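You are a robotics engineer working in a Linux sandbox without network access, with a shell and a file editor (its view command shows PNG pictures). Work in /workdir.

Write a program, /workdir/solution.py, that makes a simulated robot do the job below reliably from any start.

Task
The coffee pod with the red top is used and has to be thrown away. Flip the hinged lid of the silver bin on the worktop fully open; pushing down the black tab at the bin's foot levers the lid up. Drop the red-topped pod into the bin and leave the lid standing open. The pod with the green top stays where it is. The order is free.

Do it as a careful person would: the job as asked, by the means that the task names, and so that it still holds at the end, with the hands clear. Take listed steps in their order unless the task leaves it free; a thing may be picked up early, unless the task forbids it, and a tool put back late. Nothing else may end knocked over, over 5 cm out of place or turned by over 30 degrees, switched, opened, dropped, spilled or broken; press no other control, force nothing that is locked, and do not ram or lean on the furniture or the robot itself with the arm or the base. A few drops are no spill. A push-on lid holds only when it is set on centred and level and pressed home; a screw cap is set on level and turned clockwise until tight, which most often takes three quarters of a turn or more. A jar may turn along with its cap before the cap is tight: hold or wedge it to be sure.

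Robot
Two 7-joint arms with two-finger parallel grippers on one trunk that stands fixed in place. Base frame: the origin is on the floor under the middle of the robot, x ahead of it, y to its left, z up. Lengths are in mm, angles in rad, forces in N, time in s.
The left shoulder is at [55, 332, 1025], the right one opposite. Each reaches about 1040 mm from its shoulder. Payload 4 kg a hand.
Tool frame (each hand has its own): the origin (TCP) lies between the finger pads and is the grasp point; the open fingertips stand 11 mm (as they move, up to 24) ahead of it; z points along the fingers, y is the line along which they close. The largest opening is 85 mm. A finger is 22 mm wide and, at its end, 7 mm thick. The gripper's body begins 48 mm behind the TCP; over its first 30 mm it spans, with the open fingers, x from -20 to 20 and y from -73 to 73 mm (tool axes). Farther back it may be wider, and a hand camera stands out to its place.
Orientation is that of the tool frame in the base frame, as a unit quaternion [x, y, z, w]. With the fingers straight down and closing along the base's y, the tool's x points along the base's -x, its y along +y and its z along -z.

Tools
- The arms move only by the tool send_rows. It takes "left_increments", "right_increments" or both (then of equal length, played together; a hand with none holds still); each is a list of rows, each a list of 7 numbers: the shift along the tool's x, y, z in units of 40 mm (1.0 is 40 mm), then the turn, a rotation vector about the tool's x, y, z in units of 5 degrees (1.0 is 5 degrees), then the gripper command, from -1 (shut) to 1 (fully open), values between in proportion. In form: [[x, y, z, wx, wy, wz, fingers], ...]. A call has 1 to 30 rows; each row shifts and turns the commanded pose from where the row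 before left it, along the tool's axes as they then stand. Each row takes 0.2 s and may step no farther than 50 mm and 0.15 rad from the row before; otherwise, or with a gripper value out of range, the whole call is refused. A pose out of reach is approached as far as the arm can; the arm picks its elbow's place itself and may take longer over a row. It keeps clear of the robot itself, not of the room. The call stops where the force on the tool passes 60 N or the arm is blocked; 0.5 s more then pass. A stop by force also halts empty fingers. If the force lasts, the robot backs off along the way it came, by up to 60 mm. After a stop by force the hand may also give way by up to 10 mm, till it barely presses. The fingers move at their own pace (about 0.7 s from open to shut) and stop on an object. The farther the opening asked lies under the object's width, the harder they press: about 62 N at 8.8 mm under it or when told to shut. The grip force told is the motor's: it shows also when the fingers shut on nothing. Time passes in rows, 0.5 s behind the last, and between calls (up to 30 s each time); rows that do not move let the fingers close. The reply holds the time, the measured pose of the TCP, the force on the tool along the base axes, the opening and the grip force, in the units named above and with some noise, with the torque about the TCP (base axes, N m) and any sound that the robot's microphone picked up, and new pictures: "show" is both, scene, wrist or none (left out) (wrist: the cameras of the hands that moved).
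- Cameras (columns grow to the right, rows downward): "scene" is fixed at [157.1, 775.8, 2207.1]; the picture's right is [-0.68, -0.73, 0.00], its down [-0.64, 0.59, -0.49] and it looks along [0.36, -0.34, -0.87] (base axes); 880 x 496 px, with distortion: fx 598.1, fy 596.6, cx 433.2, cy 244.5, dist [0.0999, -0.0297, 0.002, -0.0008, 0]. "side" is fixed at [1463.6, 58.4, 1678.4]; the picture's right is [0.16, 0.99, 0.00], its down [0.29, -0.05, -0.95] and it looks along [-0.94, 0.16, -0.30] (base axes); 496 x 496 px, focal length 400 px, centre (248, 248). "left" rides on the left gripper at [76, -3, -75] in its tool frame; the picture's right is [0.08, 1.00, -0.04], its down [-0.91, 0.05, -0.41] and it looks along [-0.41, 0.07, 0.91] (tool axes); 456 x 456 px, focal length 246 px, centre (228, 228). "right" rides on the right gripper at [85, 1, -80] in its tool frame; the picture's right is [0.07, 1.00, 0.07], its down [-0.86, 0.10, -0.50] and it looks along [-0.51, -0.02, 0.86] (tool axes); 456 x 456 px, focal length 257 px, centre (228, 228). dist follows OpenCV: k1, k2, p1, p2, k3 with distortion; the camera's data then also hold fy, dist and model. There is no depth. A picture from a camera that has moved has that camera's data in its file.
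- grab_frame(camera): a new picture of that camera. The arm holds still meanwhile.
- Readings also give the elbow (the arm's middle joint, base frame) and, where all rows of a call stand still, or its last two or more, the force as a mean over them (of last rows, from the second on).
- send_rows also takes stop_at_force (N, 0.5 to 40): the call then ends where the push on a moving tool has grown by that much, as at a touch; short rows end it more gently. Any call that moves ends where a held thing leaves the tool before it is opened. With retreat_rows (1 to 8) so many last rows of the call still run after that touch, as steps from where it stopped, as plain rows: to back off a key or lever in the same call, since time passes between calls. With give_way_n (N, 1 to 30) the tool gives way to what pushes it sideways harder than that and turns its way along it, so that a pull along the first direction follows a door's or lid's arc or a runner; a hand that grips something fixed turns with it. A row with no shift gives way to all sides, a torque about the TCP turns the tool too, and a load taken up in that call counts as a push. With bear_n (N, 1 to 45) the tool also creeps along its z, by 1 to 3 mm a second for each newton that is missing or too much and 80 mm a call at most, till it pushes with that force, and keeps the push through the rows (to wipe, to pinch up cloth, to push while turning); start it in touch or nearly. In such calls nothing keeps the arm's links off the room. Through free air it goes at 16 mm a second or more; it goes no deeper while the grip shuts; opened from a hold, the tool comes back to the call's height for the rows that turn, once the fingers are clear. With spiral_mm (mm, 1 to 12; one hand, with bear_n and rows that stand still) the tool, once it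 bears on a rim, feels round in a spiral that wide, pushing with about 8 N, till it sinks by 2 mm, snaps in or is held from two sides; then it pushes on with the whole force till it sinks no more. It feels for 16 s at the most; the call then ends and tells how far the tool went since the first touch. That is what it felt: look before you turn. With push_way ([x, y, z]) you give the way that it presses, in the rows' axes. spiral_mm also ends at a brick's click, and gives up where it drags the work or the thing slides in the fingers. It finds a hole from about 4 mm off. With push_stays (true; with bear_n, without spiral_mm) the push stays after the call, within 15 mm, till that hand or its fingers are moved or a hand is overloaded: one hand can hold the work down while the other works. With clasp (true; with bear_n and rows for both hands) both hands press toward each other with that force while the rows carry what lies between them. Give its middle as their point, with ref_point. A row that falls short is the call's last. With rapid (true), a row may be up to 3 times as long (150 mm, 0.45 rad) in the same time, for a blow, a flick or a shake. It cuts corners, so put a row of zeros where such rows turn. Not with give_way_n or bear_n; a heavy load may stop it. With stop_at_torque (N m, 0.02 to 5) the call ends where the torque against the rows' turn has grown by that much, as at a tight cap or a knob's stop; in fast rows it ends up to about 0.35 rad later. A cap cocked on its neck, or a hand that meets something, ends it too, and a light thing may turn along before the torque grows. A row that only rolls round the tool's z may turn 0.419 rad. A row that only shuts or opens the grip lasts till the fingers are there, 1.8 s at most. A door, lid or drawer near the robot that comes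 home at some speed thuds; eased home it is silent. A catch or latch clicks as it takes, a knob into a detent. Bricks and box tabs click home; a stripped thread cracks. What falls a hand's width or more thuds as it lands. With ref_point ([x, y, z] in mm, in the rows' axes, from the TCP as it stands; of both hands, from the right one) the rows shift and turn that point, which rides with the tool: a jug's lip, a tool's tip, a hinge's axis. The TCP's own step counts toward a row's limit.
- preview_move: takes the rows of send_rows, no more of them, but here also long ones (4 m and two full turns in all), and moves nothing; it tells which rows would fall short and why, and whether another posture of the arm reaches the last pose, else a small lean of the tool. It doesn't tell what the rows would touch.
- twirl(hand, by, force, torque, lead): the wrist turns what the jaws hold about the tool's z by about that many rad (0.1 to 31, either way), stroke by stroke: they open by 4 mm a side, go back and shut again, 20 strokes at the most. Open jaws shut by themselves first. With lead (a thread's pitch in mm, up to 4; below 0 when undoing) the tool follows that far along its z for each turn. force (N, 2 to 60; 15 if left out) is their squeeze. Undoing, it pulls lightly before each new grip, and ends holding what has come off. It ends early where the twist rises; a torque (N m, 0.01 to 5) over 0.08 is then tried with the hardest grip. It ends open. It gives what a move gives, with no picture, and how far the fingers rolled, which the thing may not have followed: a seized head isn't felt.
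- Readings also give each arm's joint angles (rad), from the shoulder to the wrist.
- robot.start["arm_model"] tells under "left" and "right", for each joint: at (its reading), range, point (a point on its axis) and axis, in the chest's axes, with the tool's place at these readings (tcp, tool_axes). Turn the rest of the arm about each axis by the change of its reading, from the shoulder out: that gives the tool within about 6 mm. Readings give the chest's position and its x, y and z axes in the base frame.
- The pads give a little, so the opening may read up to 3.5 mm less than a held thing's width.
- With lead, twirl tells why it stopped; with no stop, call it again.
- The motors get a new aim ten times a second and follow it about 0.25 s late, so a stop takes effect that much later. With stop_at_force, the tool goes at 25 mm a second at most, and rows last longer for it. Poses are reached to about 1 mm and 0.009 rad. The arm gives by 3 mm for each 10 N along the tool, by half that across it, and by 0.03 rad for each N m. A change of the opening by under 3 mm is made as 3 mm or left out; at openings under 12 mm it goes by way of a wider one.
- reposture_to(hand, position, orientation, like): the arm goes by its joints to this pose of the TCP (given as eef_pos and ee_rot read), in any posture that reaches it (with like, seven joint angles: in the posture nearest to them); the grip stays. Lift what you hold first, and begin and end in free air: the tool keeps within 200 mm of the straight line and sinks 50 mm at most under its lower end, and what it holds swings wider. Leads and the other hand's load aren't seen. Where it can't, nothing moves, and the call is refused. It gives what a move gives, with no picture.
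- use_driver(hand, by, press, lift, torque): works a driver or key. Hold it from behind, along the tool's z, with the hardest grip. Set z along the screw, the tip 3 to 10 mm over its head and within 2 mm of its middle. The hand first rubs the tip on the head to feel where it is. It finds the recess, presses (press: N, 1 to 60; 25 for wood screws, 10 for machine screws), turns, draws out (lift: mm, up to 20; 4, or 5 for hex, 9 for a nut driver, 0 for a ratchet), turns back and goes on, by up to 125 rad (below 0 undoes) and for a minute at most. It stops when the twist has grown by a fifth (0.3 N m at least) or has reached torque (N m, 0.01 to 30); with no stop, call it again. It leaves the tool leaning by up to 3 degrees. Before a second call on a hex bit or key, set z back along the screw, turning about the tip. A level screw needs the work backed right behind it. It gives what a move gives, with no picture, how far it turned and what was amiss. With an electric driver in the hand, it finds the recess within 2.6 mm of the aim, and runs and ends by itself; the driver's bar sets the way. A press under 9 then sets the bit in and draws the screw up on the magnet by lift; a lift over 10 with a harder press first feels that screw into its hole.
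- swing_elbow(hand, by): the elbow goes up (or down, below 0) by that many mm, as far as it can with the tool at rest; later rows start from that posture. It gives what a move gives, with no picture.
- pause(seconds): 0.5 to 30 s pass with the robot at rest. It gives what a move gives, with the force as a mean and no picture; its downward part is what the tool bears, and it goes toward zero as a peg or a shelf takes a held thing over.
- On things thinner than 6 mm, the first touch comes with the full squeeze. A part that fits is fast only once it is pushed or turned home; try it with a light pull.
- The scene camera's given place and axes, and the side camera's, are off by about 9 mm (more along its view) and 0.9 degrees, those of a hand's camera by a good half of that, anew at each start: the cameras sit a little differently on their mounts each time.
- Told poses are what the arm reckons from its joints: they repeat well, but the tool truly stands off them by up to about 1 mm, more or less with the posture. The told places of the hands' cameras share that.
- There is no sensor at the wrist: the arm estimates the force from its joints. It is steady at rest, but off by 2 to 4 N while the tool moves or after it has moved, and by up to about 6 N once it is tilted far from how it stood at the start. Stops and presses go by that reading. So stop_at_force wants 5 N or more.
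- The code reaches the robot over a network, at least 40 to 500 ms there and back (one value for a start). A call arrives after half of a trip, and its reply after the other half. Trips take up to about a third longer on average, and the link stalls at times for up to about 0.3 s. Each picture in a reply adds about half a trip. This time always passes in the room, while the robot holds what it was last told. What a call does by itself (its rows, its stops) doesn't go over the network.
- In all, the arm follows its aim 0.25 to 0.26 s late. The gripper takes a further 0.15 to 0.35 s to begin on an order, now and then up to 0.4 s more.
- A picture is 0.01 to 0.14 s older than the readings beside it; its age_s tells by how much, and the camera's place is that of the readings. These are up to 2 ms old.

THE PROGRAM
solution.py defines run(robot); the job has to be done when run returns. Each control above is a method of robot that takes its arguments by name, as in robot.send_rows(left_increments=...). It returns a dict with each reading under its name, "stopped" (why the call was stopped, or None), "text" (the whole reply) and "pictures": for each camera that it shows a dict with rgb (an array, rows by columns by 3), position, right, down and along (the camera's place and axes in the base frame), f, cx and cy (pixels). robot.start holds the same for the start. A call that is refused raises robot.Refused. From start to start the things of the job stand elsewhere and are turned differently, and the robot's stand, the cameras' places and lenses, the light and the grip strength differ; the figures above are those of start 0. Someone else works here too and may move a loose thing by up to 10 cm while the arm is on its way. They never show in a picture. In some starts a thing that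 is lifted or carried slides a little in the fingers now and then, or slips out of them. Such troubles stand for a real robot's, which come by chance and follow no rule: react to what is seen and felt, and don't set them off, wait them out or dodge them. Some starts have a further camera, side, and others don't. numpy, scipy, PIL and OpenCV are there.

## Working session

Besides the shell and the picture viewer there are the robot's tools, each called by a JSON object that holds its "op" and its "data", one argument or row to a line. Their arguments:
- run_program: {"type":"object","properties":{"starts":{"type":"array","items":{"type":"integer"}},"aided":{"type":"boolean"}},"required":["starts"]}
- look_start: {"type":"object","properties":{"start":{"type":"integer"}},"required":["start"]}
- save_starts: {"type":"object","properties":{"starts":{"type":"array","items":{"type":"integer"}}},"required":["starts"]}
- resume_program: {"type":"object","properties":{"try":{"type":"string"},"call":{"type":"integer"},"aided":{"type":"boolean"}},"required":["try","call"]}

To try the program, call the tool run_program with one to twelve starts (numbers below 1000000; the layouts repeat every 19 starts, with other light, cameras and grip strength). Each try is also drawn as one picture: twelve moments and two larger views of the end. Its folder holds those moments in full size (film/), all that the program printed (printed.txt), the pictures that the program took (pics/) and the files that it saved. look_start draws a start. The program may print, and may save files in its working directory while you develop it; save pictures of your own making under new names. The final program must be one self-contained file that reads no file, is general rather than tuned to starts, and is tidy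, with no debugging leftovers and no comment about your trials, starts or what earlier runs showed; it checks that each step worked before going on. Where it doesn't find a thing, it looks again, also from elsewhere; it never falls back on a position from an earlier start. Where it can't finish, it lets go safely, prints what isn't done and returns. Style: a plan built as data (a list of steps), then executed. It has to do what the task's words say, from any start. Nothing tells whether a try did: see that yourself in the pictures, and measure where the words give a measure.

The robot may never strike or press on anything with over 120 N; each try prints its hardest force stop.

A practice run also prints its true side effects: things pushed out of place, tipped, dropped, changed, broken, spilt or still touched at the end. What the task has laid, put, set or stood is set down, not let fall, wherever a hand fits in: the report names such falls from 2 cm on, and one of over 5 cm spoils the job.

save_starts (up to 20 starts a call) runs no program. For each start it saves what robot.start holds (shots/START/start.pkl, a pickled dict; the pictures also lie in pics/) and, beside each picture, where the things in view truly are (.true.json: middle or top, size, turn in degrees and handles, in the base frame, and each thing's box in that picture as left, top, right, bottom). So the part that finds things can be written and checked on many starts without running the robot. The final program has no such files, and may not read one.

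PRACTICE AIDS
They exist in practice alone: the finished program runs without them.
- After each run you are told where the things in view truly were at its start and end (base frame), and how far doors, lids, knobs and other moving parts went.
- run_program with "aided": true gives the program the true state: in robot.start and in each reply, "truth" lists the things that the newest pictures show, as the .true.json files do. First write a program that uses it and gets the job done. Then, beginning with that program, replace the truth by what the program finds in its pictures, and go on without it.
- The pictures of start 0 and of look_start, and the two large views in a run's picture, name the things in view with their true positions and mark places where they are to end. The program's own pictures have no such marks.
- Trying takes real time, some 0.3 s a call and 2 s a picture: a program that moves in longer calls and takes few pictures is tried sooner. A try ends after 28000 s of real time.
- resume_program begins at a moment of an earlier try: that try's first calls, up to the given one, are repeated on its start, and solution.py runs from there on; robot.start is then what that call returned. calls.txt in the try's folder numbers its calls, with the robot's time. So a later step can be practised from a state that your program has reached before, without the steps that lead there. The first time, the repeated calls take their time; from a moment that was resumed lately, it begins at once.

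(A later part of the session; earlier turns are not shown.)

```bash
cd /workdir && cat src/10_head.py src/20_geom.py src/30_arm.py
```

```text
"""Open the pedal bin, throw the red-topped pod in and leave the lid standing open.

The pedal levers the lid about three quarters of the way up. One hand holds the pedal down while
the other eases the lid on to its stop, where it stands by itself. Lengths are in mm, angles in rad.
"""
from dataclasses import dataclass, replace

import cv2
import numpy as np
from scipy import ndimage
from scipy.spatial.transform import Rotation

PI, UP = np.pi, np.array([0.0, 0.0, 1.0])
RNG = np.random.default_rng(0)
OPEN, RELEASE, SHUT = 85.0, 68.0, 0.0

# The bin, in its own frame: origin under its middle, x toward the pedal, z up.
BIN_RADIUS, BIN_HEIGHT = 125.0, 345.0
HINGE = np.array([-126.0, 0.0, 349.0])
LID_RADIUS, LID_DOME, LID_UNDERSIDE = 125.0, 32.0, -4.3
LID_CAUGHT, LID_BY_PEDAL, LID_STANDS, LID_AT_STOP, LID_OPEN = np.radians([15.0, 68.0, 76.0, 91.2, 94.0])
PEDAL_SPOT, PEDAL_TRAVEL = np.array([155.0, 0.0, 44.0]), 30.0
POD_RADIUS, POD_HEIGHT, POD_BULK = 23.2, 43.5, 33.0
GRIP_HEIGHT = 30.0          # of the TCP over the pod's foot
WORKTOP_HEIGHT = 914.0      # a standard worktop; the true height is measured

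# Boxes round the fittings, from the worktop's free corner: x into its depth, y beyond its end.
FITTINGS = {
    "back wall": ((692, -3000, -50), (1200, 140, 170)),
    "raised bar": ((630, -3000, 110), (1200, 140, 170)),
    "plug": ((655, -530, -50), (700, -455, 110)),
    "phone stand, foot": ((460, -285, -50), (610, -160, 48)),
    "phone stand, back": ((495, -285, -50), (610, -160, 130)),
    "small tap": ((355, -930, -50), (590, -850, 320)),
    "large tap": ((280, -1190, -50), (600, -1080, 450)),
}
SINK = ((133, -1295, -200), (445, -825, 200))
# The wire basket beyond the worktop's end: its bow's radius and middle height, its rim's radius and height.
BASKET_BOW, BASKET_RIM = (154.0, 141.0), (138.0, 111.0)
# The robot's mast and head, in the base frame.
TRUNK = (((-120, -45, 700), (-20, 45, 1500)), ((-150, -135, 1440), (70, 135, 1660)))


class Trouble(Exception):
    """A step did not work."""


# ---------------------------------------------------------------------------------- geometry

def norm(v):
    return np.linalg.norm(v, axis=-1)


def unit(v):
    return v / np.maximum(norm(v), 1e-9)[..., None]


def turn(rotvec):
    return Rotation.from_rotvec(rotvec).as_matrix()


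def turn_between(a, b):
    """Rotation vector, in base axes, that takes orientation a to b."""
    return Rotation.from_matrix(b @ np.swapaxes(a, -1, -2)).as_rotvec()


def direction(heading, rise):
    heading, rise = np.broadcast_arrays(heading, rise)
    return np.stack([np.cos(rise) * np.cos(heading), np.cos(rise) * np.sin(heading), np.sin(rise)], -1)


def aimed(z, roll):
    """Tool orientations with the fingers along z. At roll 0 they close level, camera on top."""
    level = unit(np.cross(z, UP) + [0, 1e-6, 0])
    y = np.cos(roll)[:, None] * level + np.sin(roll)[:, None] * np.cross(z, level)
    return np.stack([np.cross(y, z), y, z], -1)


def box_distance(points, low, high):
    excess = np.maximum(np.subtract(low, points), points - high)
    return norm(np.maximum(excess, 0)) + np.minimum(excess.max(-1), 0)


def drum_distance(points, radius, low, high, bore=-np.inf):
    """Distance from an upright cylinder or tube round the z axis."""
    r, z = np.hypot(points[..., 0], points[..., 1]), points[..., 2]
    out, over = np.maximum(r - radius, bore - r), np.maximum(low - z, z - high)
    return np.hypot(np.maximum(out, 0), np.maximum(over, 0)) + np.minimum(np.maximum(out, over), 0)


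@dataclass
class Frame:
    origin: np.ndarray
    axes: np.ndarray
    scale: float = 1.0

    def to_base(self, points):
        return self.origin + self.scale * np.asarray(points) @ self.axes.T

    def to_local(self, points):
        return (points - self.origin) @ self.axes / self.scale


def lid_frame(bin_frame, angle):
    """Origin in the middle of the lid, level with the hinge; x toward its lip, z out of its dome."""
    tilt = turn([0, -angle, 0])
    middle = HINGE - HINGE[0] * tilt[:, 0]
    return Frame(bin_frame.to_base(middle), bin_frame.axes @ tilt, bin_frame.scale)


def hidden_by_bin(bin_frame, lid_angle, eyes, points):
    """Whether the bin's wall or lid lies between the eyes and the points."""
    eyes, points = np.broadcast_arrays(eyes, points)
    start, way = bin_frame.to_local(eyes), (points - eyes) @ bin_frame.axes / bin_frame.scale
    a, b = (way[..., :2] ** 2).sum(-1) + 1e-9, (way[..., :2] * start[..., :2]).sum(-1)
    square = b * b - a * ((start[..., :2] ** 2).sum(-1) - (BIN_RADIUS - 2) ** 2)
    hidden = np.zeros(a.shape, bool)
    for sign in (-1, 1):
        t = (sign * np.sqrt(np.maximum(square, 0)) - b) / a
        hidden |= (square > 0) & (t > 0) & (t < 1) & (start[..., 2] + t * way[..., 2] < BIN_HEIGHT)
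    lid = lid_frame(bin_frame, lid_angle)
    start, end = lid.to_local(eyes), lid.to_local(points)
    for height, radius in ((0, LID_RADIUS), (12, LID_RADIUS - 6), (26, 75)):
        t = (height - start[..., 2]) / (end[..., 2] - start[..., 2] + 1e-9)
        hidden |= (t > 0) & (t < 1) & (norm((start + t[..., None] * (end - start))[..., :2]) < radius)
    return hidden


# -------------------------------------------------------------------------------- kinematics

def fingertip(opening):
    """How far the fingertips stand ahead of the TCP."""
    return 24.0 - 13.0 * (opening / OPEN) ** 2


class Arm:
    """Kinematics of one arm and its shape as balls. All methods work on batches."""
    PADS = 4        # the first balls of the hand are the finger pads
    LINKS = ((1, 3, 0.25, 55), (1, 3, 0.42, 55), (1, 3, 0.6, 55), (1, 3, 0.8, 60), (1, 3, 1.0, 68),
             (3, 5, 0.2, 58), (3, 5, 0.4, 52), (3, 5, 0.6, 48), (3, 5, 0.8, 50))

    def __init__(self, name, start):
        model = start["arm_model"][name]
        chest = Frame(np.array(start["chest position"]), np.array(start["chest axes"]).T)
        self.name = name
        self.zero = np.array(model["at"])
        self.low, self.high = np.array(model["range"]).T
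        self.points = chest.to_base(model["point"] + [model["tcp"]])
        self.axes = unit(np.array(model["axis"]) @ chest.axes.T)
        self.tool = Rotation.from_matrix(chest.axes @ np.array(model["tool_axes"]).T).as_matrix()
        self.shoulder = self.points[1]
        camera = start["pictures"][name]
        self.eye = (camera["position"] - self.points[7]) @ self.tool
        self.gaze = unit(camera["along"] - 0.18 * camera["down"]) @ self.tool

    def chain(self, q):
        """Points on the joints with the TCP last, the joints' axes, and the tool's orientation."""
        rot = np.broadcast_to(np.eye(3), (len(q), 3, 3))
        points, axes = [np.broadcast_to(self.points[0], (len(q), 3))], []
        for j, axis in enumerate(self.axes):
            angle = (q[:, j] - self.zero[j])[:, None, None]
            k = np.cross(np.eye(3), axis)
            axes.append(rot @ axis)
            rot = rot @ (np.eye(3) + np.sin(angle) * k + (1 - np.cos(angle)) * (k @ k))
            points.append(points[-1] + rot @ (self.points[j + 1] - self.points[j]))
        return np.stack(points, 1), np.stack(axes, 1), rot @ self.tool

    def pose(self, q):
        points, _, rot = self.chain(q)
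        return points[:, 7], rot

    def solve(self, q, pos, rot, rounds):
        """Postures near q that put the tool at the poses, and by about how many mm they miss them."""
        for left in range(rounds, -1, -1):
            points, axes, now = self.chain(q)
            error = np.hstack([(pos - points[:, 7]) / 300, turn_between(now, rot)])
            if not left:
                return q, 300 * norm(error)
            jac = np.concatenate([np.cross(axes, points[:, 7:] - points[:, :7]) / 300, axes], 2)
            gram = np.swapaxes(jac, 1, 2) @ jac + 0.002 * np.eye(6)
            step = (jac @ np.linalg.solve(gram, error[..., None]))[..., 0]
            step /= np.maximum(np.abs(step).max(1, keepdims=True) / 0.6, 1)
            q = np.clip(q + step, self.low + 0.04, self.high - 0.04)

    def slack(self, q):
        """How far postures are from the joints' ends and from a stretched elbow."""
        return np.minimum(np.minimum(q - self.low, self.high - q).min(1), (q[:, 3] - 0.2) * 0.7)

    def swivel(self, q):
        """How far the elbow is swung from straight over the line between shoulder and wrist."""
        points = self.chain(q)[0] - self.shoulder
        across = unit(np.cross(points[:, 5], points[:, 3])) * unit(np.cross(points[:, 5], UP))
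        return np.arccos(across.sum(1).clip(-1, 1))

    def hand_balls(self, pos, rot, opening, load=0.0):
        tip, half = fingertip(opening), opening / 2
        pairs = [(0, half + 2, tip - 10, 12), (0, half + 4, tip - 28, 13), (0, half + 20, tip - 50, 19),
                 (0, 42 + 0.3 * half, -58, 24), (0, 45, -88, 25), (55, 24, -155, 30)]
        balls = [(x, side * y, z, r) for x, y, z, r in pairs for side in (-1, 1)]
        balls += [(0, 0, -72, 34), (0, 0, -110, 44), (0, 0, -150, 46), (0, 0, -190, 46), (0, 0, -230, 46),
                  (0, 0, -270, 50), (0, 0, -310, 56), (*(self.eye + [3, 0, -10]), 30), (52, 0, -108, 22)]
        if load:
            balls.append((0, 0, 10, load))
        balls = np.array(balls, float)
        return pos[:, None] + balls[:, :3] @ np.swapaxes(rot, 1, 2), balls[:, 3]

    def balls(self, q, opening, load=0.0):
        points, _, rot = self.chain(q)
        hand, radii = self.hand_balls(points[:, 7], rot, opening, load)
        links = np.stack([points[:, a] * (1 - t) + points[:, b] * t for a, b, t, _ in self.LINKS], 1)
        return np.concatenate([hand, links], 1), np.r_[radii, [link[3] for link in self.LINKS]]


@dataclass
class Space:
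    """What one arm has to keep clear of."""
    arm: Arm
    worktop: Frame
    basket: tuple           # the corners of the patch in which its middle lies, in the worktop's frame
    bin: Frame
    lid_angles: tuple       # every angle that the lid may take meanwhile
    others: tuple           # centres and radii of balls: the other arm, the pods
    opening: float = OPEN
    load: float = 0.0       # radius of what the hand holds
    doubt: float = 0.0      # how far the bin may be from where it is thought to be
    pedal: float = 45.0     # the height of the pedal
    touching: bool = False  # the pads may touch the bin and come close to the worktop

    def gap(self, centres, radii):
        """The least distance of each set of balls from anything."""
        on_top, in_bin = self.worktop.to_local(centres), self.bin.to_local(centres)
        near = [drum_distance(in_bin, BIN_RADIUS, 0, BIN_HEIGHT, bore=BIN_RADIUS - 12),
                box_distance(in_bin, (120, -47, 0), (176, 47, self.pedal)),
                box_distance(in_bin, (-135, -37, 305), (-115, 37, 360))]
        for angle in self.lid_angles:
            in_lid = lid_frame(self.bin, angle).to_local(centres)
            near += [drum_distance(in_lid, LID_RADIUS, -4, 18), drum_distance(in_lid, 105, -4, LID_DOME),
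                     box_distance(in_lid, (120, -37, 0), (145, 37, 8))]
        near = np.minimum(np.min(near, 0) * self.bin.scale - self.doubt, on_top[..., 2])
        if self.touching:
            near[:, :Arm.PADS] += 40
        rest = [box_distance(on_top, *box) for box in FITTINGS.values()]
        rest += [box_distance(centres, *box) for box in TRUNK]
        in_basket = on_top - np.clip(on_top, *self.basket)
        rest += [drum_distance(in_basket, BASKET_BOW[0] + 10, -200, BASKET_RIM[1] + 15),
                 drum_distance((in_basket - BASKET_BOW[1] * UP)[..., [0, 2, 1]], BASKET_BOW[0] + 15, -15, 15)]
        others, sizes = self.others
        squares = (centres ** 2).sum(-1)[..., None] + (others ** 2).sum(-1) - 2 * centres @ others.T
        rest.append((np.sqrt(np.maximum(squares, 0)) - sizes).min(-1))
        return (np.minimum(near, np.min(rest, 0)) - radii).min(1)

    def hand_clearance(self, pos, rot):
        return self.gap(*self.arm.hand_balls(pos, rot, self.opening, self.load))

    def clearance(self, q):
        centres, radii = self.arm.balls(q, self.opening, self.load)
        hand = slice(0, -len(Arm.LINKS))
        own = drum_distance(centres[:, hand] - self.arm.shoulder, 75, -400, 90) - radii[hand]
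        room = np.minimum(self.gap(centres, radii), own.min(1))
        if self.load:       # what is carried stays over the worktop, in case it slips
            x, y, _ = self.worktop.to_local(centres[:, hand][:, -1]).T
            room = np.minimum(room, 20 + 0.3 * np.min([x, -y, y - SINK[1][1]], 0))
        return room
```

```bash
cd /workdir && cat src/80_job.py
```

```text
# ------------------------------------------------------------------------------------ the steps

class Job:
    """The steps of the job. Each checks its own outcome and raises Trouble where it fell short."""

    def __init__(self, robot):
        self.robot, self.readings = robot, dict(robot.start)
        self.hands = [Hand(name, robot, self.readings) for name in ("left", "right")]
        self.fixed_cameras = [name for name in ("scene", "side") if name in robot.start["pictures"]]
        self.belief = Belief()
        self.views = []                                         # the first pictures and the latest
        self.on_pedal = self.on_lid = self.on_pod = None        # each a hand and its stroke
        self.carry = None                                       # the stroke that follows the grasp
        self.lid_open = self.pod_touched = self.pod_heard = self.pod_binned = False

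    # Looking

    def look(self, *hands):
        """New pictures from the fixed cameras and from these hands."""
        balls = [hand.arm.balls(hand.posture[None], hand.opening) for hand in self.hands]
        arms = np.concatenate([centres[0] for centres, _ in balls]), np.concatenate([radii for _, radii in balls])
        names = self.fixed_cameras + [hand.name for hand in hands]
        views = [View(name, self.robot.grab_frame(camera=name)["pictures"][name], arms) for name in names]
        self.views += map(self.belief.admit, views)
        del self.views[4:-15]
        return views

    def study(self, views, pods=("red", "green")):
        """Bring the belief up to date. Returns what the pictures showed."""
        seen = set()
        for view in views:
            if self.belief.see_bin(view):
                seen.add("bin")
            if self.belief.worktop:
                seen.update(colour for colour in pods if self.belief.see_pod(view, colour))
        return seen

    def look_closely(self, target, side, distance, hands=None):
        """Bring a hand's camera before the target, if one gets there, and take pictures."""
        choice = self.choose(hands or self.hands,
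                             lambda hand: view_strokes(self.space(hand), hand.posture, target, side, distance))
        if not choice:
            return self.look(*self.hands)
        self.travel(*choice)
        return self.look(choice[0])

    def spot_pod(self, views):
        """Whether a hand's picture shows the red pod. Once it has been touched, it may well lie on its side."""
        ways = [lambda view: self.belief.see_pod(view, "red"), self.belief.see_fallen_pod]
        self.study(views, pods=("green",))
        return any(see(view) for see in (ways[::-1] if self.pod_touched else ways)
                   for view in views if view.name not in self.fixed_cameras)

    def look_into_bin(self):
        """Whether the pod shows on the bin's floor."""
        views = self.look_closely(self.belief.bin.to_base(90 * UP), UP, 400)
        self.study(views, pods=())
        return any(pod_shows_in_bin(view, self.belief.bin, self.belief.lid)
                   for view in views if view.name not in self.fixed_cameras)

    # Getting about

    def other(self, hand):
        return self.hands[hand is self.hands[0]]

    def space(self, hand, other_postures=(), pods=("red", "green")):
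        """What the hand has to keep clear of now, with the other arm in each of those postures."""
        belief, other = self.belief, self.other(hand)
        centres = [other.arm.shoulder[None]]
        radii = [[110.0]]
        for colour in sorted(belief.found.intersection(pods)):
            centres.append(belief.pod(colour).to_base([POD_HEIGHT / 2 * UP]))
            radii.append([POD_BULK + belief.doubt(belief.PODS[colour])])
        for posture in other_postures:
            balls = other.arm.balls(posture[None], other.opening)
            centres.append(balls[0][0])
            radii.append(balls[1] + 15)
        return Space(hand.arm, belief.worktop, belief.basket, belief.bin, (belief.lid,),
                     (np.concatenate(centres), np.concatenate(radii)), hand.opening,
                     doubt=max(belief.doubt(belief.BIN) - 5, 0))

    @staticmethod
    def choose(hands, strokes_for):
        """The hand with the best stroke, and that stroke; or None."""
        options = [(hand, stroke) for hand in hands for stroke in strokes_for(hand)[:1]]
        return max(options, key=lambda option: option[1].score, default=None)

    def travel(self, hand, stroke, may_ask=True):
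        """Take the hand through free air to where the stroke begins."""
        other, loaded = self.other(hand), hand.holds()
        may_ask &= not other.way_out
        if may_ask:
            self.make_room(other, stroke)
        for margin in (40, 35, 30, 25, 20, 15, 12):
            space = self.space(hand, [other.posture], pods=("green",) if loaded else ("red", "green"))
            way = find_way(replace(space, load=POD_BULK * loaded), hand.posture, stroke.postures[0], margin)
            if not way and may_ask:
                self.rest(other)
                may_ask = False
            if way and (self.follow(hand, way, loaded) or stroke.works_from(hand.posture)):
                return
        raise Trouble(f"the {hand.name} arm finds no free way")

    @staticmethod
    def follow(hand, way, loaded):
        """Returns whether the arm kept to the way up to its end."""
        for a, b in zip(way, way[1:]):
            for posture in short_legs(hand.arm, a, b):
                stopped = hand.swing(posture)
                if loaded:
                    hand.hold_on()
                if stopped:
                    raise Trouble(f"the {hand.name} arm was stopped on its way: {stopped}")
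                if np.abs(hand.posture - posture).max() > 0.3:
                    print("DBG strayed", (hand.posture - posture).round(2))
                    return False
        return True

    def rest(self, hand):
        """Draw the hand back beside its shoulder."""
        belief = self.belief
        things = [belief.bin.origin] + [belief.pod(colour).origin for colour in belief.PODS if colour in belief.found]
        space = self.space(hand, [self.other(hand).posture])
        for stroke in rest_strokes(space, hand.posture, np.array(things))[:1]:
            self.travel(hand, stroke, may_ask=False)

    def make_room(self, hand, stroke):
        """Draw the hand back if it is in the way of the other hand's stroke."""
        if self.space(hand, stroke.postures).clearance(hand.posture[None])[0] < 15:
            self.rest(hand)

    def leave_bin(self, hand):
        if norm((hand.pos - self.belief.bin.origin)[:2]) < 330:
            self.rest(hand)

    def adjusted(self, stroke, old, new):
        """The stroke, fitted to a closer look at its thing."""
        fitted = stroke.following(old, new)
        if norm(fitted.pos - stroke.pos).max() > 12:
            raise Trouble("it doesn't stand where it was seen before")
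        return fitted

    def let_go(self):
        """Take the fingers off whatever they touch."""
        for hand in sorted(self.hands, key=lambda hand: -hand.pos[2]):
            if hand.way_out and not hand.holds() and hand.opening != SHUT:
                hand.grip(max(hand.opening, RELEASE))
            hand.back_off()
        if self.belief.lid < LID_STANDS:
            self.belief.lid = 0.0

    # The bin

    def find_bin(self):
        if self.views:
            for hand in self.hands:
                hand.glide([hand.pos + [-50, 40 * np.sign(hand.pos[1]), 50]], [turn([0, -0.25, 0]) @ hand.rot])
        views, belief = self.look(*self.hands), self.belief
        if "bin" not in self.study(views):
            raise Trouble("no picture shows the bin")
        belief.worktop = search_worktop(belief.align(views[0]), belief.bin)
        for view in views:
            for colour in belief.PODS:
                belief.see_pod(view, colour)
        belief.see_lid(views)
        belief.basket = search_basket(map(belief.align, views), belief.worktop)

    def inspect_bin(self):
        """Look at the pedal's side of the bin from close by, which also tells how the cameras sit."""
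        belief = self.belief
        for bearing in (0.0, 0.9, -0.9, 2.0, -2.0):
            front = belief.bin.axes[:, 0]
            if "heading" not in belief.found:
                front = unit((belief.bin.origin - self.views[0].frame.origin) * [1, 1, 0])
            side = turn(bearing * UP) @ front
            self.study(self.look_closely(belief.bin.origin + 145 * side + 130 * UP, side + 0.9 * UP, 330))
            wanted = {"heading"} if abs(bearing) > 1 else {"heading", "green"}
            if wanted <= belief.found and belief.doubt(belief.BIN + belief.LEVEL) < 6:
                belief.worktop = search_worktop(belief.align(self.views[0]), belief.bin)
                return
        raise Trouble("the pictures don't show the pedal clearly")

    def find_basket(self):
        """Narrow down where the wire basket stands, if it is near enough to hamper an arm."""
        belief = self.belief
        low, high = belief.basket = search_basket(map(belief.align, self.views), belief.worktop)
        middle = belief.worktop.to_base((low + high) / 2 + BASKET_BOW[1] * UP)
        hand = min(self.hands, key=lambda hand: norm(hand.arm.shoulder - middle))
        if norm(high - low) > 80 and norm(hand.arm.shoulder - middle) < 700:
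            self.look_closely(middle, 1.2 * UP - belief.worktop.axes @ [0.4, 1, 0], 450, [hand])
            belief.basket = search_basket(map(belief.align, self.views), belief.worktop)

    def share_out_work(self):
        """Pick a hand for the pedal and the other for the lid; else one hand for both."""
        pairs = []
        for hand in self.hands:
            other = self.other(hand)
            pushes = distinct(push_strokes(self.space(other), other.posture, LID_BY_PEDAL), 25)
            presses = distinct(pedal_strokes(self.space(hand), hand.posture), 8) if pushes else []
            for rank, press in enumerate(presses):
                space = replace(self.space(other, press.postures), opening=SHUT, lid_angles=())
                clear = [push for push in pushes if space.clearance(push.postures).min() > 15]
                if not clear and rank < 2:
                    clear = push_strokes(space, other.posture, LID_BY_PEDAL)
                pairs += [(1.5 * press.score + push.score, (hand, press), (other, push)) for push in clear[:1]]
        if pairs:
            _, self.on_pedal, self.on_lid = max(pairs, key=lambda pair: pair[0])
        else:
            self.on_lid = None
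            self.on_pedal = self.choose(self.hands, lambda hand: catch_strokes(self.space(hand), hand.posture))
        if not self.on_pedal:
            raise Trouble("no hand reaches the pedal")

    def press_pedal(self):
        hand, stroke = self.on_pedal
        other = self.other(hand)
        sweep = replace(self.space(other), lid_angles=tuple(np.linspace(0, LID_OPEN, 7)))
        if sweep.clearance(other.posture[None])[0] < 30:
            self.rest(other)
        hand.grip(SHUT)
        self.travel(hand, stroke)
        if "bin" not in self.study(self.look(hand)):
            raise Trouble("no picture shows the bin")
        stroke = self.adjusted(stroke, stroke.bin, self.belief.bin)
        bottom = stroke.pos[1]
        hand.way_out = stroke.pos[:1], stroke.rot[:1]
        hand.glide([bottom + (PEDAL_TRAVEL + 12) * UP], stroke.rot[:1], step=10)
        hand.glide([bottom + 2 * UP], step=3, stop_at_force=40)
        for _ in range(9):
            height = hand.pos[2]
            hand.glide([hand.pos - 2.5 * UP], step=1.3)
            if height - hand.pos[2] < 1.3:
                break
        print("DBG pedal", (hand.pos - bottom).round(1), hand.read("ft_force"))
        if abs(hand.pos[2] - bottom[2]) > 12:
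            raise Trouble("the pedal did not go down to its stop")
        self.belief.lid = LID_BY_PEDAL
        if self.belief.see_lid(self.look()) and self.belief.lid < LID_BY_PEDAL - 0.2:
            raise Trouble("the pedal did not lift the lid")
        self.belief.lid = LID_BY_PEDAL
        self.belief.feel_level(hand.pos[2] - bottom[2])

    def catch_lid(self):
        """Leave the pedal, get under the lid while it sinks, and lift it on to its stop."""
        hand, stroke = self.on_pedal
        stroke = stroke.following(stroke.bin, self.belief.bin)
        if hand.whip(stroke.pos[2:6], stroke.rot[2:6]):
            hand.way_out = [hand.pos + 60 * self.belief.bin.axes[:, 0]], None
            raise Trouble("the hand was stopped on its way to the lid")
        self.belief.lid = LID_CAUGHT
        if self.belief.see_lid(self.look()) and self.belief.lid == 0:
            hand.way_out = stroke.pos[7:8], stroke.rot[7:8]
            raise Trouble("the lid shut before the hand was under it")
        self.ease_lid(hand, stroke.pos[7:], stroke.rot[7:])

    def push_lid(self):
        """With a free hand, push the raised lid on to its stop."""
        def strokes_for(hand):
            other = self.other(hand)
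            near = self.on_lid[1].postures[0] if other.way_out else hand.posture
            return push_strokes(self.space(hand, [other.posture] if other.way_out else []), near, self.belief.lid)

        choice = self.choose([hand for hand in self.hands if not hand.way_out], strokes_for)
        if not choice:
            raise Trouble("no free hand reaches the lid")
        hand, stroke = self.on_lid = choice
        hand.grip(SHUT)
        self.travel(hand, stroke)
        self.study(self.look(), pods=())
        stroke = self.adjusted(stroke, stroke.bin, self.belief.bin)
        self.ease_lid(hand, stroke.pos[1:], stroke.rot[1:])

    def ease_lid(self, hand, pos, rot):
        """Follow the lid's arc, the last bit slowly, and back off from the stop."""
        stopped = hand.glide(pos[:-2], rot[:-2], step=10)
        if not stopped:
            hand.glide(pos[-2:-1], rot[-2:-1], step=4, stop_at_force=9)
        print("DBG lid", stopped, self.readings["stopped"], (hand.pos - pos[-2]).round(1), hand.read("ft_force"))
        hand.way_out = [hand.pos + pos[-1] - pos[-2]], None
        if stopped:
            raise Trouble(f"the hand was stopped at the lid: {stopped}")
        self.belief.lid = LID_OPEN

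    def check_lid(self):
        """Measure the lid's angle. Where the first pictures leave doubt, a hand looks from the side."""
        belief, views = self.belief, self.look(*self.hands)
        self.study(views, pods=())
        if not belief.see_lid(views) or LID_STANDS < belief.lid < LID_AT_STOP:
            side = belief.bin.axes[:, 1] * np.sign(belief.bin.to_local(np.zeros(3))[1])
            views += self.look_closely(belief.bin.to_base([-60, 0, 450]), side + 0.3 * UP, 400)
            if not belief.see_lid(views):
                raise Trouble("the pictures don't show how far the lid is open")
        self.lid_open = belief.lid > LID_AT_STOP
        if not self.lid_open:
            raise Trouble(f"the lid stands at {np.degrees(belief.lid):.0f} degrees")

    # The pod

    def find_pod(self):
        views = self.look(self.on_pod[0]) if self.on_pod else self.look()
        if not (self.spot_pod(views) if self.on_pod else "red" in self.study(views)):
            self.hunt_for_pod(views)

    def hunt_for_pod(self, views):
        """Look closely wherever the red pod is likeliest to be after the pictures so far, and in the bin."""
        def note_lead(foot, margin):
            chance[norm(places - foot).argmin()] += 0.3 * np.exp(15 * min(margin, 0.05))

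        belief, fixed = self.belief, len(self.fixed_cameras)
        places = belief.resting_places(20)
        nearness = np.exp(-(norm(places[:, None] - places) / 130) ** 2)
        trail = [belief.bin.origin] + [belief.pod("red").origin] * ("red" in belief.found)
        chance = np.exp(-norm(places[:, None] - trail).min(1) / 300)
        chance, unvisited = chance / chance.sum(), np.ones(len(places))
        note_lead(*belief.guess_fallen_pod(views[:fixed], self.views[:fixed]))
        for k in range(12):
            for view in views[fixed:]:
                plain = seen_from_above(view, belief.bin, belief.lid, places[:, None] + ring(24, 0)[::9]).all(1)
                chance[plain & (norm(places - view.frame.origin) < 450)] *= 0.05
                note_lead(*belief.guess_fallen_pod([view]))
            best = (nearness @ (chance * unvisited)).argmax()
            unvisited *= 1 - 0.95 * nearness[best]
            views = self.look_closely(places[best] + 20 * UP, UP + 0.4 * unit(places[best] - belief.bin.origin), 280)
            if self.spot_pod(views):
                return
            self.pod_binned = self.pod_touched and k in (0, 11) and self.look_into_bin()
            if self.pod_binned:
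                return
        raise Trouble("no picture shows the red pod")

    def choose_grasp(self):
        """Pick a hand and a grasp, best one from which a short way leads into the bin."""
        middle = self.belief.pod("red").to_base(GRIP_HEIGHT * UP)
        for cramped in (False, True):
            grasps = [(hand, grasp) for hand in self.hands for grasp in distinct(
                grasp_strokes(self.space(hand, pods=("green",)), hand.posture, middle, cramped), 3)]
            for onward in (carry_strokes, detour_strokes):
                ways = [(grasp.score + carry.score, (hand, grasp), carry) for hand, grasp in grasps
                        for carry in onward(grasp.spaces[0], grasp.postures[-1])[:1]]
                if ways:
                    _, self.on_pod, self.carry = max(ways, key=lambda way: way[0])
                    return
        raise Trouble("no hand reaches both the red pod and the bin")

    def pick_up_pod(self):
        (hand, stroke), pod = self.on_pod, self.belief.pod("red")
        self.leave_bin(self.other(hand))
        self.make_room(self.other(hand), self.carry)
        hand.grip(stroke.spaces[0].opening)
        self.travel(hand, stroke)
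        if not self.spot_pod(self.look(hand)):
            raise Trouble("the red pod is no longer there")
        self.adjusted(self.carry, self.carry.bin, self.belief.bin)
        stroke = self.adjusted(stroke, pod, self.belief.pod("red"))
        hand.way_out, self.pod_touched = (stroke.pos[:1], stroke.rot[:1]), True
        if hand.glide(stroke.pos[:2], stroke.rot[:2], step=5, stop_at_force=10):
            raise Trouble("the fingers met something beside the pod")
        hand.hold_on()
        hand.way_out = stroke.pos[2:], stroke.rot[2:]
        hand.glide(*hand.way_out, step=15)
        hand.hold_on()
        hand.way_out = None

    def drop_pod(self):
        hand, stroke = self.on_pod[0], self.carry
        if stroke.lead_in and np.abs(hand.posture - stroke.lead_in[0]).max() < 0.2:
            self.follow(hand, stroke.lead_in, loaded=True)
        if not stroke.works_from(hand.posture):
            print("DBG replan", (hand.posture - (stroke.lead_in or stroke.postures)[0]).round(2))
            strokes = drop_strokes(self.space(hand, pods=("green",)), hand.posture)
            if not strokes:
                raise Trouble("the hand doesn't reach the bin's mouth")
            stroke = strokes[0]
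            self.travel(hand, stroke)
        stopped = hand.glide(stroke.pos[:-1], stroke.rot[:-1], step=30)
        print("DBG carried", len(stroke.pos), (hand.posture - stroke.postures[-2]).round(2), (hand.pos - stroke.pos[-2]).round(1))
        hand.hold_on()
        if stopped:
            raise Trouble(f"the hand was stopped on its way to the bin: {stopped}")
        views = self.look()
        self.study(views, pods=())
        if self.belief.see_lid(views) and self.belief.lid < LID_STANDS:
            self.lid_open = False
            raise Trouble("the lid has shut")
        stroke = self.adjusted(stroke, stroke.bin, self.belief.bin)
        hand.way_out = stroke.pos[-2:-1], stroke.rot[-2:-1]
        hand.glide(stroke.pos[-1:], stroke.rot[-1:], step=12)
        if hand.holds() and norm(hand.pos - stroke.pos[-1]) > 20:
            raise Trouble("the hand did not get into the bin's mouth")
        print("DBG drop", hand.read("width"), hand.read("grasp_force"))
        hand.grip(RELEASE)
        self.pod_heard = "thud" in self.readings["text"]
        print("DBG heard", self.pod_heard)
        hand.back_off()

    def check_pod(self):
        """The pod has to show in the bin, or at least have been heard to land and be gone from the worktop."""
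        self.pod_binned = (any(self.look_into_bin() for _ in range(2))
                           or self.pod_heard and "red" not in self.study(self.look(*self.hands)))
        if not self.pod_binned:
            raise Trouble("the red pod doesn't show in the bin")

    def put_pod_back(self):
        hand, stroke = self.on_pod
        self.travel(hand, stroke)
        hand.way_out = stroke.pos[:1], stroke.rot[:1]
        hand.glide(stroke.pos[1:2] - 3 * UP, stroke.rot[1:2], step=5, stop_at_force=8)
        hand.grip(stroke.spaces[0].opening)
        hand.back_off()

    def clear_hands(self):
        for hand in sorted(self.hands, key=lambda hand: -hand.pos[2]):
            self.leave_bin(hand)
```

```bash
cd /workdir && cat src/60_view.py src/65_find.py
```

```text
# ---------------------------------------------------------------------------------- pictures

def sample(image, pixels):
    """Values of an image between its pixels; zero outside it."""
    flat = np.clip(pixels.reshape(-1, 2), -9, 9000).astype(np.float32)
    grid = np.pad(flat, ((0, 1024 - len(flat) % 1024), (0, 0))).reshape(-1, 1024, 2)
    values = cv2.remap(image, grid, None, cv2.INTER_LINEAR).reshape(-1, *image.shape[2:])
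    return values[:len(flat)].reshape(pixels.shape[:-1] + image.shape[2:])


def blur(image, sigma):
    return cv2.GaussianBlur(image, (0, 0), sigma)


def slope(image, sigma):
    """The gradient, scaled so that a sharp step shows about its own height."""
    smooth = blur(image, sigma) * (0.33 * np.hypot(sigma, 1)).astype(np.float32)
    return np.dstack([cv2.Sobel(smooth, -1, 1, 0), cv2.Sobel(smooth, -1, 0, 1)])


class View:
    """A picture, its camera, and where the robot's own arms are in the way."""

    def __init__(self, name, picture, arms):
        self.name = name
        self.rgb = picture["rgb"].astype(np.float32) / 255
        self.grey = self.rgb.mean(2)
        self.told = Frame(np.array(picture["position"], float),
                          np.array([picture["right"], picture["down"], picture["along"]], float).T)
        self.frame = self.told
        self.focal = np.array([picture["f"], picture.get("fy", picture["f"])])
        self.centre = np.array([picture["cx"], picture["cy"]]) - 0.5
        self.lens = np.array(picture.get("dist", np.zeros(5)), float)
        self.free_depth = np.full(self.grey.shape, 1e4, np.float32)
        self.free_depth[[0, 1, -2, -1]] = self.free_depth[:, [0, 1, -2, -1]] = 0
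        self.mask_out(*arms)

    def mask_out(self, centres, radii):
        coarse = np.stack(np.meshgrid(*(np.arange(1.5, n, 4) for n in self.grey.shape[::-1])), -1)
        offsets = centres - self.frame.origin
        radii = radii + 3 + 0.01 * norm(offsets)
        offsets, radii = offsets[norm(offsets) > radii + 5], radii[norm(offsets) > radii + 5]
        along = self.rays(coarse) @ offsets.T
        depth = np.where((along > 0) & (norm(offsets) ** 2 - along ** 2 < radii ** 2), along - radii, 1e4).min(-1)
        depth = cv2.resize(depth.astype(np.float32), self.grey.shape[::-1], interpolation=cv2.INTER_NEAREST)
        self.free_depth = np.minimum(self.free_depth, depth)

    def correct(self, error):
        """Allow for the camera sitting off its told place by a shift and a turn in its own axes."""
        self.frame = Frame(self.told.to_base(error[:3]), self.told.axes @ turn(error[3:]))

    def project(self, points):
        local = self.frame.to_local(points)
        x, y = (local[..., i] / np.maximum(local[..., 2], 1) for i in (0, 1))
        k1, k2, p1, p2, k3 = self.lens
        r = np.minimum(x * x + y * y, 2.0)
        gain = 1 + r * (k1 + r * (k2 + r * k3)) + 2 * (p1 * np.clip(y, -2, 2) + p2 * np.clip(x, -2, 2))
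        return np.stack([x * gain + p2 * r, y * gain + p1 * r], -1) * self.focal + self.centre

    def rays(self, pixels):
        flat = ((pixels - self.centre) / self.focal).reshape(-1, 1, 2)
        flat = cv2.undistortPoints(flat, np.eye(3), self.lens).reshape(pixels.shape)
        return unit(flat @ self.frame.axes[:, :2].T + self.frame.axes[:, 2])

    def shows(self, points):
        """Whether the points are in the picture and not behind an arm."""
        return sample(self.free_depth, np.round(self.project(points))) > norm(points - self.frame.origin)

    def pixels_per_mm(self, point):
        return self.focal[0] / max(self.frame.to_local(point)[2], 50)

    def outline(self, frame, solid, spacing=4.0):
        """Points round the outline of a convex solid, in its own frame, and their outward normals."""
        pixels = self.project(frame.to_base(solid))
        if np.abs(pixels).max() > 3000:
            return np.zeros((0, 3)), np.zeros((0, 2))
        hull = cv2.convexHull(pixels.astype(np.float32), returnPoints=False)[:, 0]
        hull = np.r_[hull, hull[0]]
        sides = np.diff(pixels[hull], axis=0)
        run = np.r_[0, np.cumsum(norm(sides))]
        at = np.arange(spacing / 2, run[-1], spacing)
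        points = np.stack([np.interp(at, run, solid[hull, i]) for i in range(3)], -1)
        return points, unit(sides[np.searchsorted(run, at) - 1, ::-1] * [1, -1])


def edge_match(gradient, pixels, normals, contrast):
    """How clearly, from 0 to 1, an edge of that contrast runs across each normal."""
    g = sample(gradient, pixels)
    strength = np.abs((g * normals).sum(-1)) - 2 * np.abs((g * normals[..., ::-1]) @ [1, -1])
    return np.clip(strength / contrast, 0, 1)


def edge_offsets(image, pixels, normals, signs, reach):
    """How far along each normal the best edge lies, and its contrast. Sign 1 means darker inside."""
    steps = np.arange(-reach - 1, reach + 1.01, 0.5)
    profile = sample(image, pixels[:, None] + steps[:, None] * normals[:, None])
    rise = profile[:, 4:] - profile[:, :-4]
    rise = np.where(signs[:, None] == 0, np.abs(rise), rise * signs[:, None])
    steps, rows = steps[2:-2], np.arange(len(rise))
    peak = np.argmax(rise * (1 - 0.5 * (steps / reach) ** 2), 1).clip(1, len(steps) - 2)
    before, top, after = (rise[rows, peak + k] for k in (-1, 0, 1))
    shift = 0.25 * (after - before) / np.maximum(2 * top - before - after, 1e-4)
    return steps[peak] + shift.clip(-0.5, 0.5), np.where(np.abs(shift) < 1, top, 0)


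def ring(radius, z):
    return direction(np.linspace(0, 2 * PI, 72, endpoint=False), 0.0) * radius + z * UP


def tab(inner, outer, half_width, corner, low, high, rise=0.0):
    """A plate with rounded corners that sticks out along x."""
    rim = ring(corner, 0)[1::2]
    rim[:, 0] += np.where(rim[:, 0] > 0, outer - corner, inner + corner)
    rim[:, 1] += np.sign(rim[:, 1]) * (half_width - corner)
    rim[:, 2] = rise * (rim[:, 0] - (inner + outer) / 2)
    return np.r_[rim + low * UP, rim + high * UP]


# ------------------------------------------------------------------------ searching a picture

PEDAL = tab(126.0, 174.5, 47.0, 11.0, 37.0, 43.5)
LIP = tab(110.0, 144.0, 35.3, 8.6, 350.0, 356.6)
KNUCKLE = tab(-124.3, -119.4, 34.8, 1.0, 312.0, 359.0)
# Edges of the bin's black bands, and whether it is darker (1) or brighter (-1) above them.
BANDS = ((ring(124.5, 3.0), 1), (ring(122.3, 27.5), -1), (ring(123.5, 338.0), 1))
LID_SHELL = np.r_[ring(124.5, 346), ring(125, 358), ring(108, 372), ring(65, 378.8), ring(10, 380)]
LEVER = ((60, -12, 0), (125, 12, 45))
POD_TOP = ring(POD_RADIUS, POD_HEIGHT)
POD_CUP = np.r_[ring(17.3, -POD_HEIGHT / 2), ring(22.0, POD_HEIGHT / 2)]
# The cup either way up, and on its side with its top facing every way.
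FALLEN_PODS = [POD_CUP * [1, 1, sign] + POD_HEIGHT / 2 * UP for sign in (1, -1)] + [
    POD_CUP @ (turn(heading * UP) @ turn([0, 1.43, 0])).T + 20 * UP for heading in np.arange(24) * PI / 12]


def grid(centre, span, step, axes=np.eye(3)):
    """A level square of points, [along x, along y]."""
    line = np.arange(-span, span + step / 2, step)
    return centre + line[:, None, None] * axes[:, 0] + line[None, :, None] * axes[:, 1]


def ground_colour(view, centre):
    """The colour of the pale worktop round a place on it."""
    points = grid(centre, 280, 10).reshape(-1, 3)
    colours = sample(view.rgb, view.project(points))[view.shows(points)]
    if len(colours) < 20:
        colours = view.rgb[::8, ::8].reshape(-1, 3)
    pale = colours.min(1)
    return np.median(colours[pale >= np.percentile(pale, 60)], 0)


def search_bin(view, centre, span, scales):
    """The foot of the upright drum, with its dark bands, that fits the picture best."""
    step = 7.0 if span > 200 else 4.0
    feet = grid(centre, span, step).reshape(-1, 1, 3)
    feet = feet[view.shows(feet + np.outer([0, 170, 345], UP)).any(1) | (span < 200)]
    gradient = slope(np.sqrt(view.grey), np.clip(0.5 * step * view.pixels_per_mm(centre), 1, 2.5))
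    to_eye = view.frame.origin - feet
    facing = np.arctan2(to_eye[..., 1], to_eye[..., 0])
    half = np.arccos(np.minimum(BIN_RADIUS / norm(to_eye[..., :2]), 0.9))
    near, all_round = facing + half * np.linspace(-0.9, 0.9, 18), facing + np.linspace(-3, 3, 28)
    best = (-np.inf, None, None)
    for scale in scales:
        def response(bearing, radius, z, sign, upright=False):
            points = feet + scale * (radius * direction(bearing, 0.0) + np.multiply.outer(z, UP))
            pixels = view.project(points)
            tangent = unit(view.project(points + (UP if upright else direction(bearing + PI / 2, 0.0))) - pixels)
            g = sample(gradient, pixels)
            across = g[..., 1] * tangent[..., 0] - g[..., 0] * tangent[..., 1]
            strength = (sign * across if sign else np.abs(across)) - 2 * np.abs((g * tangent).sum(-1))
            return np.clip(strength / 0.12, 0, 1).sum(1)

        score = (response(near, 124.5, 3.0, 1) + response(near, 122.3, 27.5, -1) + response(near, 123.5, 338.0, 1)
                 + response(all_round, 126.5, 353.0, 0)
                 + sum(response(facing + side * half, 122.3, np.linspace(50, 320, 9), 0, True) for side in (-1, 1)))
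        if score.max() > best[0]:
            best = (score.max(), feet[score.argmax(), 0], scale)
    return best[1:]


def heading_evidence(view, bin_frame, lid_angle, headings):
    """For each heading of the bin, how well its dark pedal, lip and hinge agree with the picture."""
    shade = blur(view.grey, 0.8) / ground_colour(view, bin_frame.origin).mean()
    evidence = np.zeros(len(headings))
    for k, heading in enumerate(headings):
        frame = replace(bin_frame, axes=turn(heading * UP))
        for solid, weight in ((PEDAL, 1.5), (LIP, lid_angle == 0), (KNUCKLE, lid_angle == 0)):
            size = view.pixels_per_mm(frame.to_base(solid[0]))
            points, normals = view.outline(frame, solid, 6 * size)
            clear = norm(points[:, :2]) > (128 if solid is LIP else 123)
            points, normals = frame.to_base(points[clear]), normals[clear]
            seen = view.shows(points) & ~hidden_by_bin(frame, lid_angle, view.frame.origin, points)
            pixels, reach = view.project(points[seen]), normals[seen] * max(7 * size, 2.5)
            inside, outside = sample(shade, pixels - reach), sample(shade, pixels + reach)
            evidence[k] += weight * (np.clip((outside - inside) / 0.3, -0.5, 1)
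                                     - np.clip((inside - 0.45) / 0.2, 0, 1)).sum()
    return evidence


def lid_evidence(view, bin_frame, angles):
    """For each angle of the lid, how well its outline and the bare part of the rim agree with the picture."""
    def outline(frame, solid):
        points, normals = view.outline(frame, solid, 6 * view.pixels_per_mm(frame.to_base(solid.mean(0))))
        spots = frame.to_base(points)
        pixels = view.project(spots)
        return points, pixels, normals, (edge_match(gradient, pixels, normals, 0.06) - 0.3) * view.shows(spots)

    gradient = slope(np.sqrt(view.grey), 1.2)
    shut = lid_frame(Frame(np.zeros(3), np.eye(3)), 0.0)
    _, rim, _, on_rim = outline(bin_frame, ring(BIN_RADIUS - 1, BIN_HEIGHT))
    evidence = np.zeros(len(angles))
    for k, angle in enumerate(angles):
        lid = lid_frame(bin_frame, angle)
        _, shell, normals, on_shell = outline(lid, shut.to_local(LID_SHELL))
        lip, _, _, on_lip = outline(lid, shut.to_local(LIP))
        bare = (((rim[:, None] - shell) * normals).sum(-1) > 3).any(1)
        evidence[k] = on_shell.sum() + on_lip[norm(lip[:, :2]) > 128].sum() + on_rim[bare].sum()
    return evidence


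def search_worktop(view, bin_frame):
    """The worktop's free corner, from its front edge, its end and the rim of the sink."""
    step, span = 8.0, 1200.0
    tint = blur(view.rgb, 1.0) / ground_colour(view, bin_frame.origin)
    pale = np.clip((tint.min(2) - 0.62) / 0.1, -1, 1).astype(np.float32)
    x, y = np.meshgrid(np.arange(-64, 600, step), np.arange(-1400, 72, step), indexing="ij")
    x, y = x + step / 2, y + step / 2
    top = (x > 0) & (y < 0) & (box_distance(np.dstack([x, y, 0 * x]), *SINK) > 0)
    border = ndimage.maximum_filter(top, 15) & ~ndimage.minimum_filter(top, 15)
    template = (np.where(top, 1, -1) * np.where(border, 1, 0.15)).astype(np.float32)
    points = grid(bin_frame.origin, span, step)
    known = view.shows(points) & ~hidden_by_bin(bin_frame, 0, view.frame.origin, points)
    plan = sample(pale, view.project(points)) * known

    def fit(heading):
        axes = turn(heading * UP)
        turned = grid(np.zeros(3), span, step, axes)
        score = cv2.matchTemplate(sample(plan, (turned[..., 1::-1] + span) / step), template, cv2.TM_CCORR)
        first = bin_frame.origin + turned[np.unravel_index(score.argmax(), score.shape)]
        return score.max(), heading, Frame(first - axes @ [x[0, 0], y[0, 0], 0], axes)

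    rough = max(map(fit, np.radians(np.arange(-90, 120, 3.0))), key=lambda found: found[0])[1]
    return max(map(fit, rough + np.radians(np.arange(-3, 3.1, 0.5))), key=lambda found: found[0])[2]


def search_basket(views, worktop):
    """The patch beyond the worktop's end in which the wire basket's middle lies, in the worktop's frame."""
    radius, middle = BASKET_BOW
    bow = direction(0.0, np.linspace(0, PI, 24)) * radius + middle * UP
    legs = [[side * radius, 0, z] for side in (-1, 1) for z in np.linspace(-150, middle, 8)]
    wires = np.r_[bow, legs, ring(*BASKET_RIM)[::2]]
    places = grid(np.array([290.0, 175.0, 0.0]), 78, 4).reshape(-1, 3)
    points = worktop.to_base(places[:, None] + wires)
    score = np.zeros(len(places))
    for view in views:
        size = view.pixels_per_mm(points.mean((0, 1)))
        width = 2 * int(6 * size + 1.5) + 1
        thin = cv2.morphologyEx(np.log(blur(view.rgb.max(2), 0.6) + 0.05), cv2.MORPH_BLACKHAT, np.ones((width, width)))
        thin = np.minimum(thin, 0.8)
        thin = blur(thin, max(5 * size, 1)) - blur(thin, 40 * size)
        score += (sample(thin, view.project(points)) * view.shows(points)).mean(1)
    likely = places[score >= min(score.max() - 0.05, 0.8 * score.max())] if score.max() > 0.1 else places
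    search_basket.dbg = score.max()
    return likely.min(0), likely.max(0)


def hue_match(rgb, colour):
    """How purely red or green white-balanced pixels are, from 0 to 1."""
    r, g, b = np.moveaxis(rgb, -1, 0)
    if colour == "red":
        return np.clip((r - np.maximum(g, b) - 0.7 * np.maximum(g - b, 0)) / (r + 0.08) / 0.55, 0, 1)
    return np.clip((g - np.maximum(r, b)) / (g + 0.08) / 0.25, 0, 1)


def over_worktop(worktop, height, step):
    """A grid of points at that height, and which of them have worktop under them."""
    points = grid(worktop.to_base([320, -450, height]), 540, step, worktop.axes)
    local = worktop.to_local(points)
    return points, (box_distance(local, (0, -1000, 0), (680, 0, 99)) < 12) & (box_distance(local, *SINK) > -18)


def search_pod(view, colour, worktop, bin_frame, lid_angle):
    """The foot of the pod that stands on the worktop with that colour on top, or None."""
    step = 3.0
    tops, allowed = over_worktop(worktop, POD_HEIGHT, step)
    allowed &= view.shows(tops) & ~hidden_by_bin(bin_frame, lid_angle, view.frame.origin, tops)
    if colour == "green":       # not to be taken for the green mug in the sink
        allowed &= box_distance(worktop.to_local(tops), *SINK) > 90
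    if not allowed.any():
        return None
    white = ground_colour(view, tops[allowed].mean(0) - POD_HEIGHT * UP)
    match = hue_match(sample(blur(view.rgb, 0.7), view.project(tops)) / white, colour).astype(np.float32)
    offsets = grid(np.zeros(3), 45, step)
    far, sector = norm(offsets), (np.arctan2(offsets[..., 1], offsets[..., 0]) * 3 // PI) % 6

    def mean_over(mask):
        return cv2.filter2D(match, -1, (mask / mask.sum()).astype(np.float32))

    inside = np.sort([mean_over((far < 22) & (sector == k)) for k in range(6)], 0)
    around = np.sort([mean_over((far > 28) & (far < 42) & (sector == k)) for k in range(6)], 0)
    score = (0.7 * inside.mean(0) + 0.3 * inside[0] - 0.6 * around.mean(0) - 0.8 * around[2]) * allowed
    best = np.unravel_index(score.argmax(), score.shape)
    search_pod.dbg = (score[best], np.max(score * (norm(tops - tops[best]) > 45)))
    return tops[best] - POD_HEIGHT * UP if score[best] > 0.33 else None


def resting_places(worktop, bin_frame, green, step):
    """Wherever the middle of a pod may lie on the worktop."""
    middles, allowed = over_worktop(worktop, POD_HEIGHT / 2, step)
    middles = middles[allowed]
    gaps = [norm(middles - green) - 35, norm(middles - bin_frame.origin) - BIN_RADIUS]
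    gaps += [box_distance(worktop.to_local(middles), *box) for box in FITTINGS.values()]
    return middles[np.min(gaps, 0) > 10]


def seen_from_above(view, bin_frame, lid_angle, points):
    steep = unit(view.frame.origin - points)[..., 2] > 0.5
    return steep & view.shows(points) & ~hidden_by_bin(bin_frame, lid_angle, view.frame.origin, points)


def search_fallen_pod(views, middles, bin_frame, lid_angle, earlier=()):
    """The likeliest foot of a red pod that has fallen over, and how well it fits.

    Its pale cup stands out from the soft shadow round it. Edges that the same cameras showed earlier don't count.
    """
    def in_sight(view, points):
        return seen_from_above(view, bin_frame, lid_angle, points)

    def edges_of(view):
        tint = blur(view.rgb, 0.5) / ground_colour(view, bin_frame.origin)
        pale = tint.mean(2) + 0.8 * np.clip(2 * hue_match(tint, "red") - 0.4, 0, 1) * (tint[..., 0] > 0.45)
        return -slope(pale, 0.9) * (cv2.erode(pale, np.ones((5, 5))) > 0.25)[..., None]

    def fit(edges, pixels, normals):
        paler_inside = (sample(edges, pixels) * normals).sum(-1) > 0
        return edge_match(edges, pixels, normals, 0.05) * np.where(paler_inside, 1, 0.3) - 0.25

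    def roundness(view, edges):
        """How much of a pod-sized lump shows round each of the middles."""
        pixels, spokes = view.project(middles)[:, None], ring(1, 0)[::6, :2]
        size = view.focal[0] / np.maximum(view.frame.to_local(middles)[:, 2, None, None], 50)
        rings = [fit(edges, pixels + radius * size * spokes, spokes) for radius in range(18, 33, 2)]
        return np.max(rings, 0).mean(1) * in_sight(view, middles)

    def likeness(solid, foot):
        """The best score of the solid's outline near that foot, and where it has it."""
        feet, score = grid(foot, 10, 2).reshape(-1, 1, 3), 0.0
        for view, edges in zip(views, all_edges):
            size = view.pixels_per_mm(foot)
            points, normals = view.outline(Frame(foot, np.eye(3)), solid, 5 * size)
            pixels = view.project(feet + points)
            match = np.max([fit(edges, pixels + play * size * normals, normals) for play in (-0.7, 0, 0.7)], 0)
            score = score + (match * in_sight(view, foot + points)).sum(1) / max(len(points), 1)
        return score.max(), feet[score.argmax(), 0]

    all_edges = [edges_of(view) for view in views]
    for edges, view in zip(all_edges, earlier):
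        edges[norm(edges - edges_of(view)) < 0.5 * norm(edges)] = 0
    promise, found = sum(map(roundness, views, all_edges)), []
    for _ in range(6):
        middle = middles[promise.argmax()]
        promise[norm(middles - middle) < 15] = -np.inf
        found += [likeness(solid, middle - POD_HEIGHT / 2 * UP) for solid in FALLEN_PODS]
    score, foot = max(found, key=lambda match: match[0])
    return foot, score


def pod_shows_in_bin(view, bin_frame, lid_angle):
    """Whether something pale lies on the bin's dark floor, besides the pedal's lever."""
    def without_specks(size, unseen):
        disc = cv2.getStructuringElement(cv2.MORPH_ELLIPSE, (size, size))
        return cv2.morphologyEx(np.where(seen, shade, unseen), cv2.MORPH_OPEN, disc)

    local = grid(30 * UP, 120, 2.0)
    points = bin_frame.to_base(local)
    seen = (norm(local[..., :2]) < 116) & (box_distance(local, *LEVER) > 6) & view.shows(points)
    seen &= ~hidden_by_bin(bin_frame, lid_angle, view.frame.origin, points)
    shade = np.log(sample(blur(view.rgb.max(2), 0.8), view.project(points)) + 0.03)
    pod_shows_in_bin.dbg = (without_specks(9, -9) - without_specks(33, 9)).max(), seen.mean()
    return (without_specks(9, -9) - without_specks(33, 9)).max() > 0.4
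```

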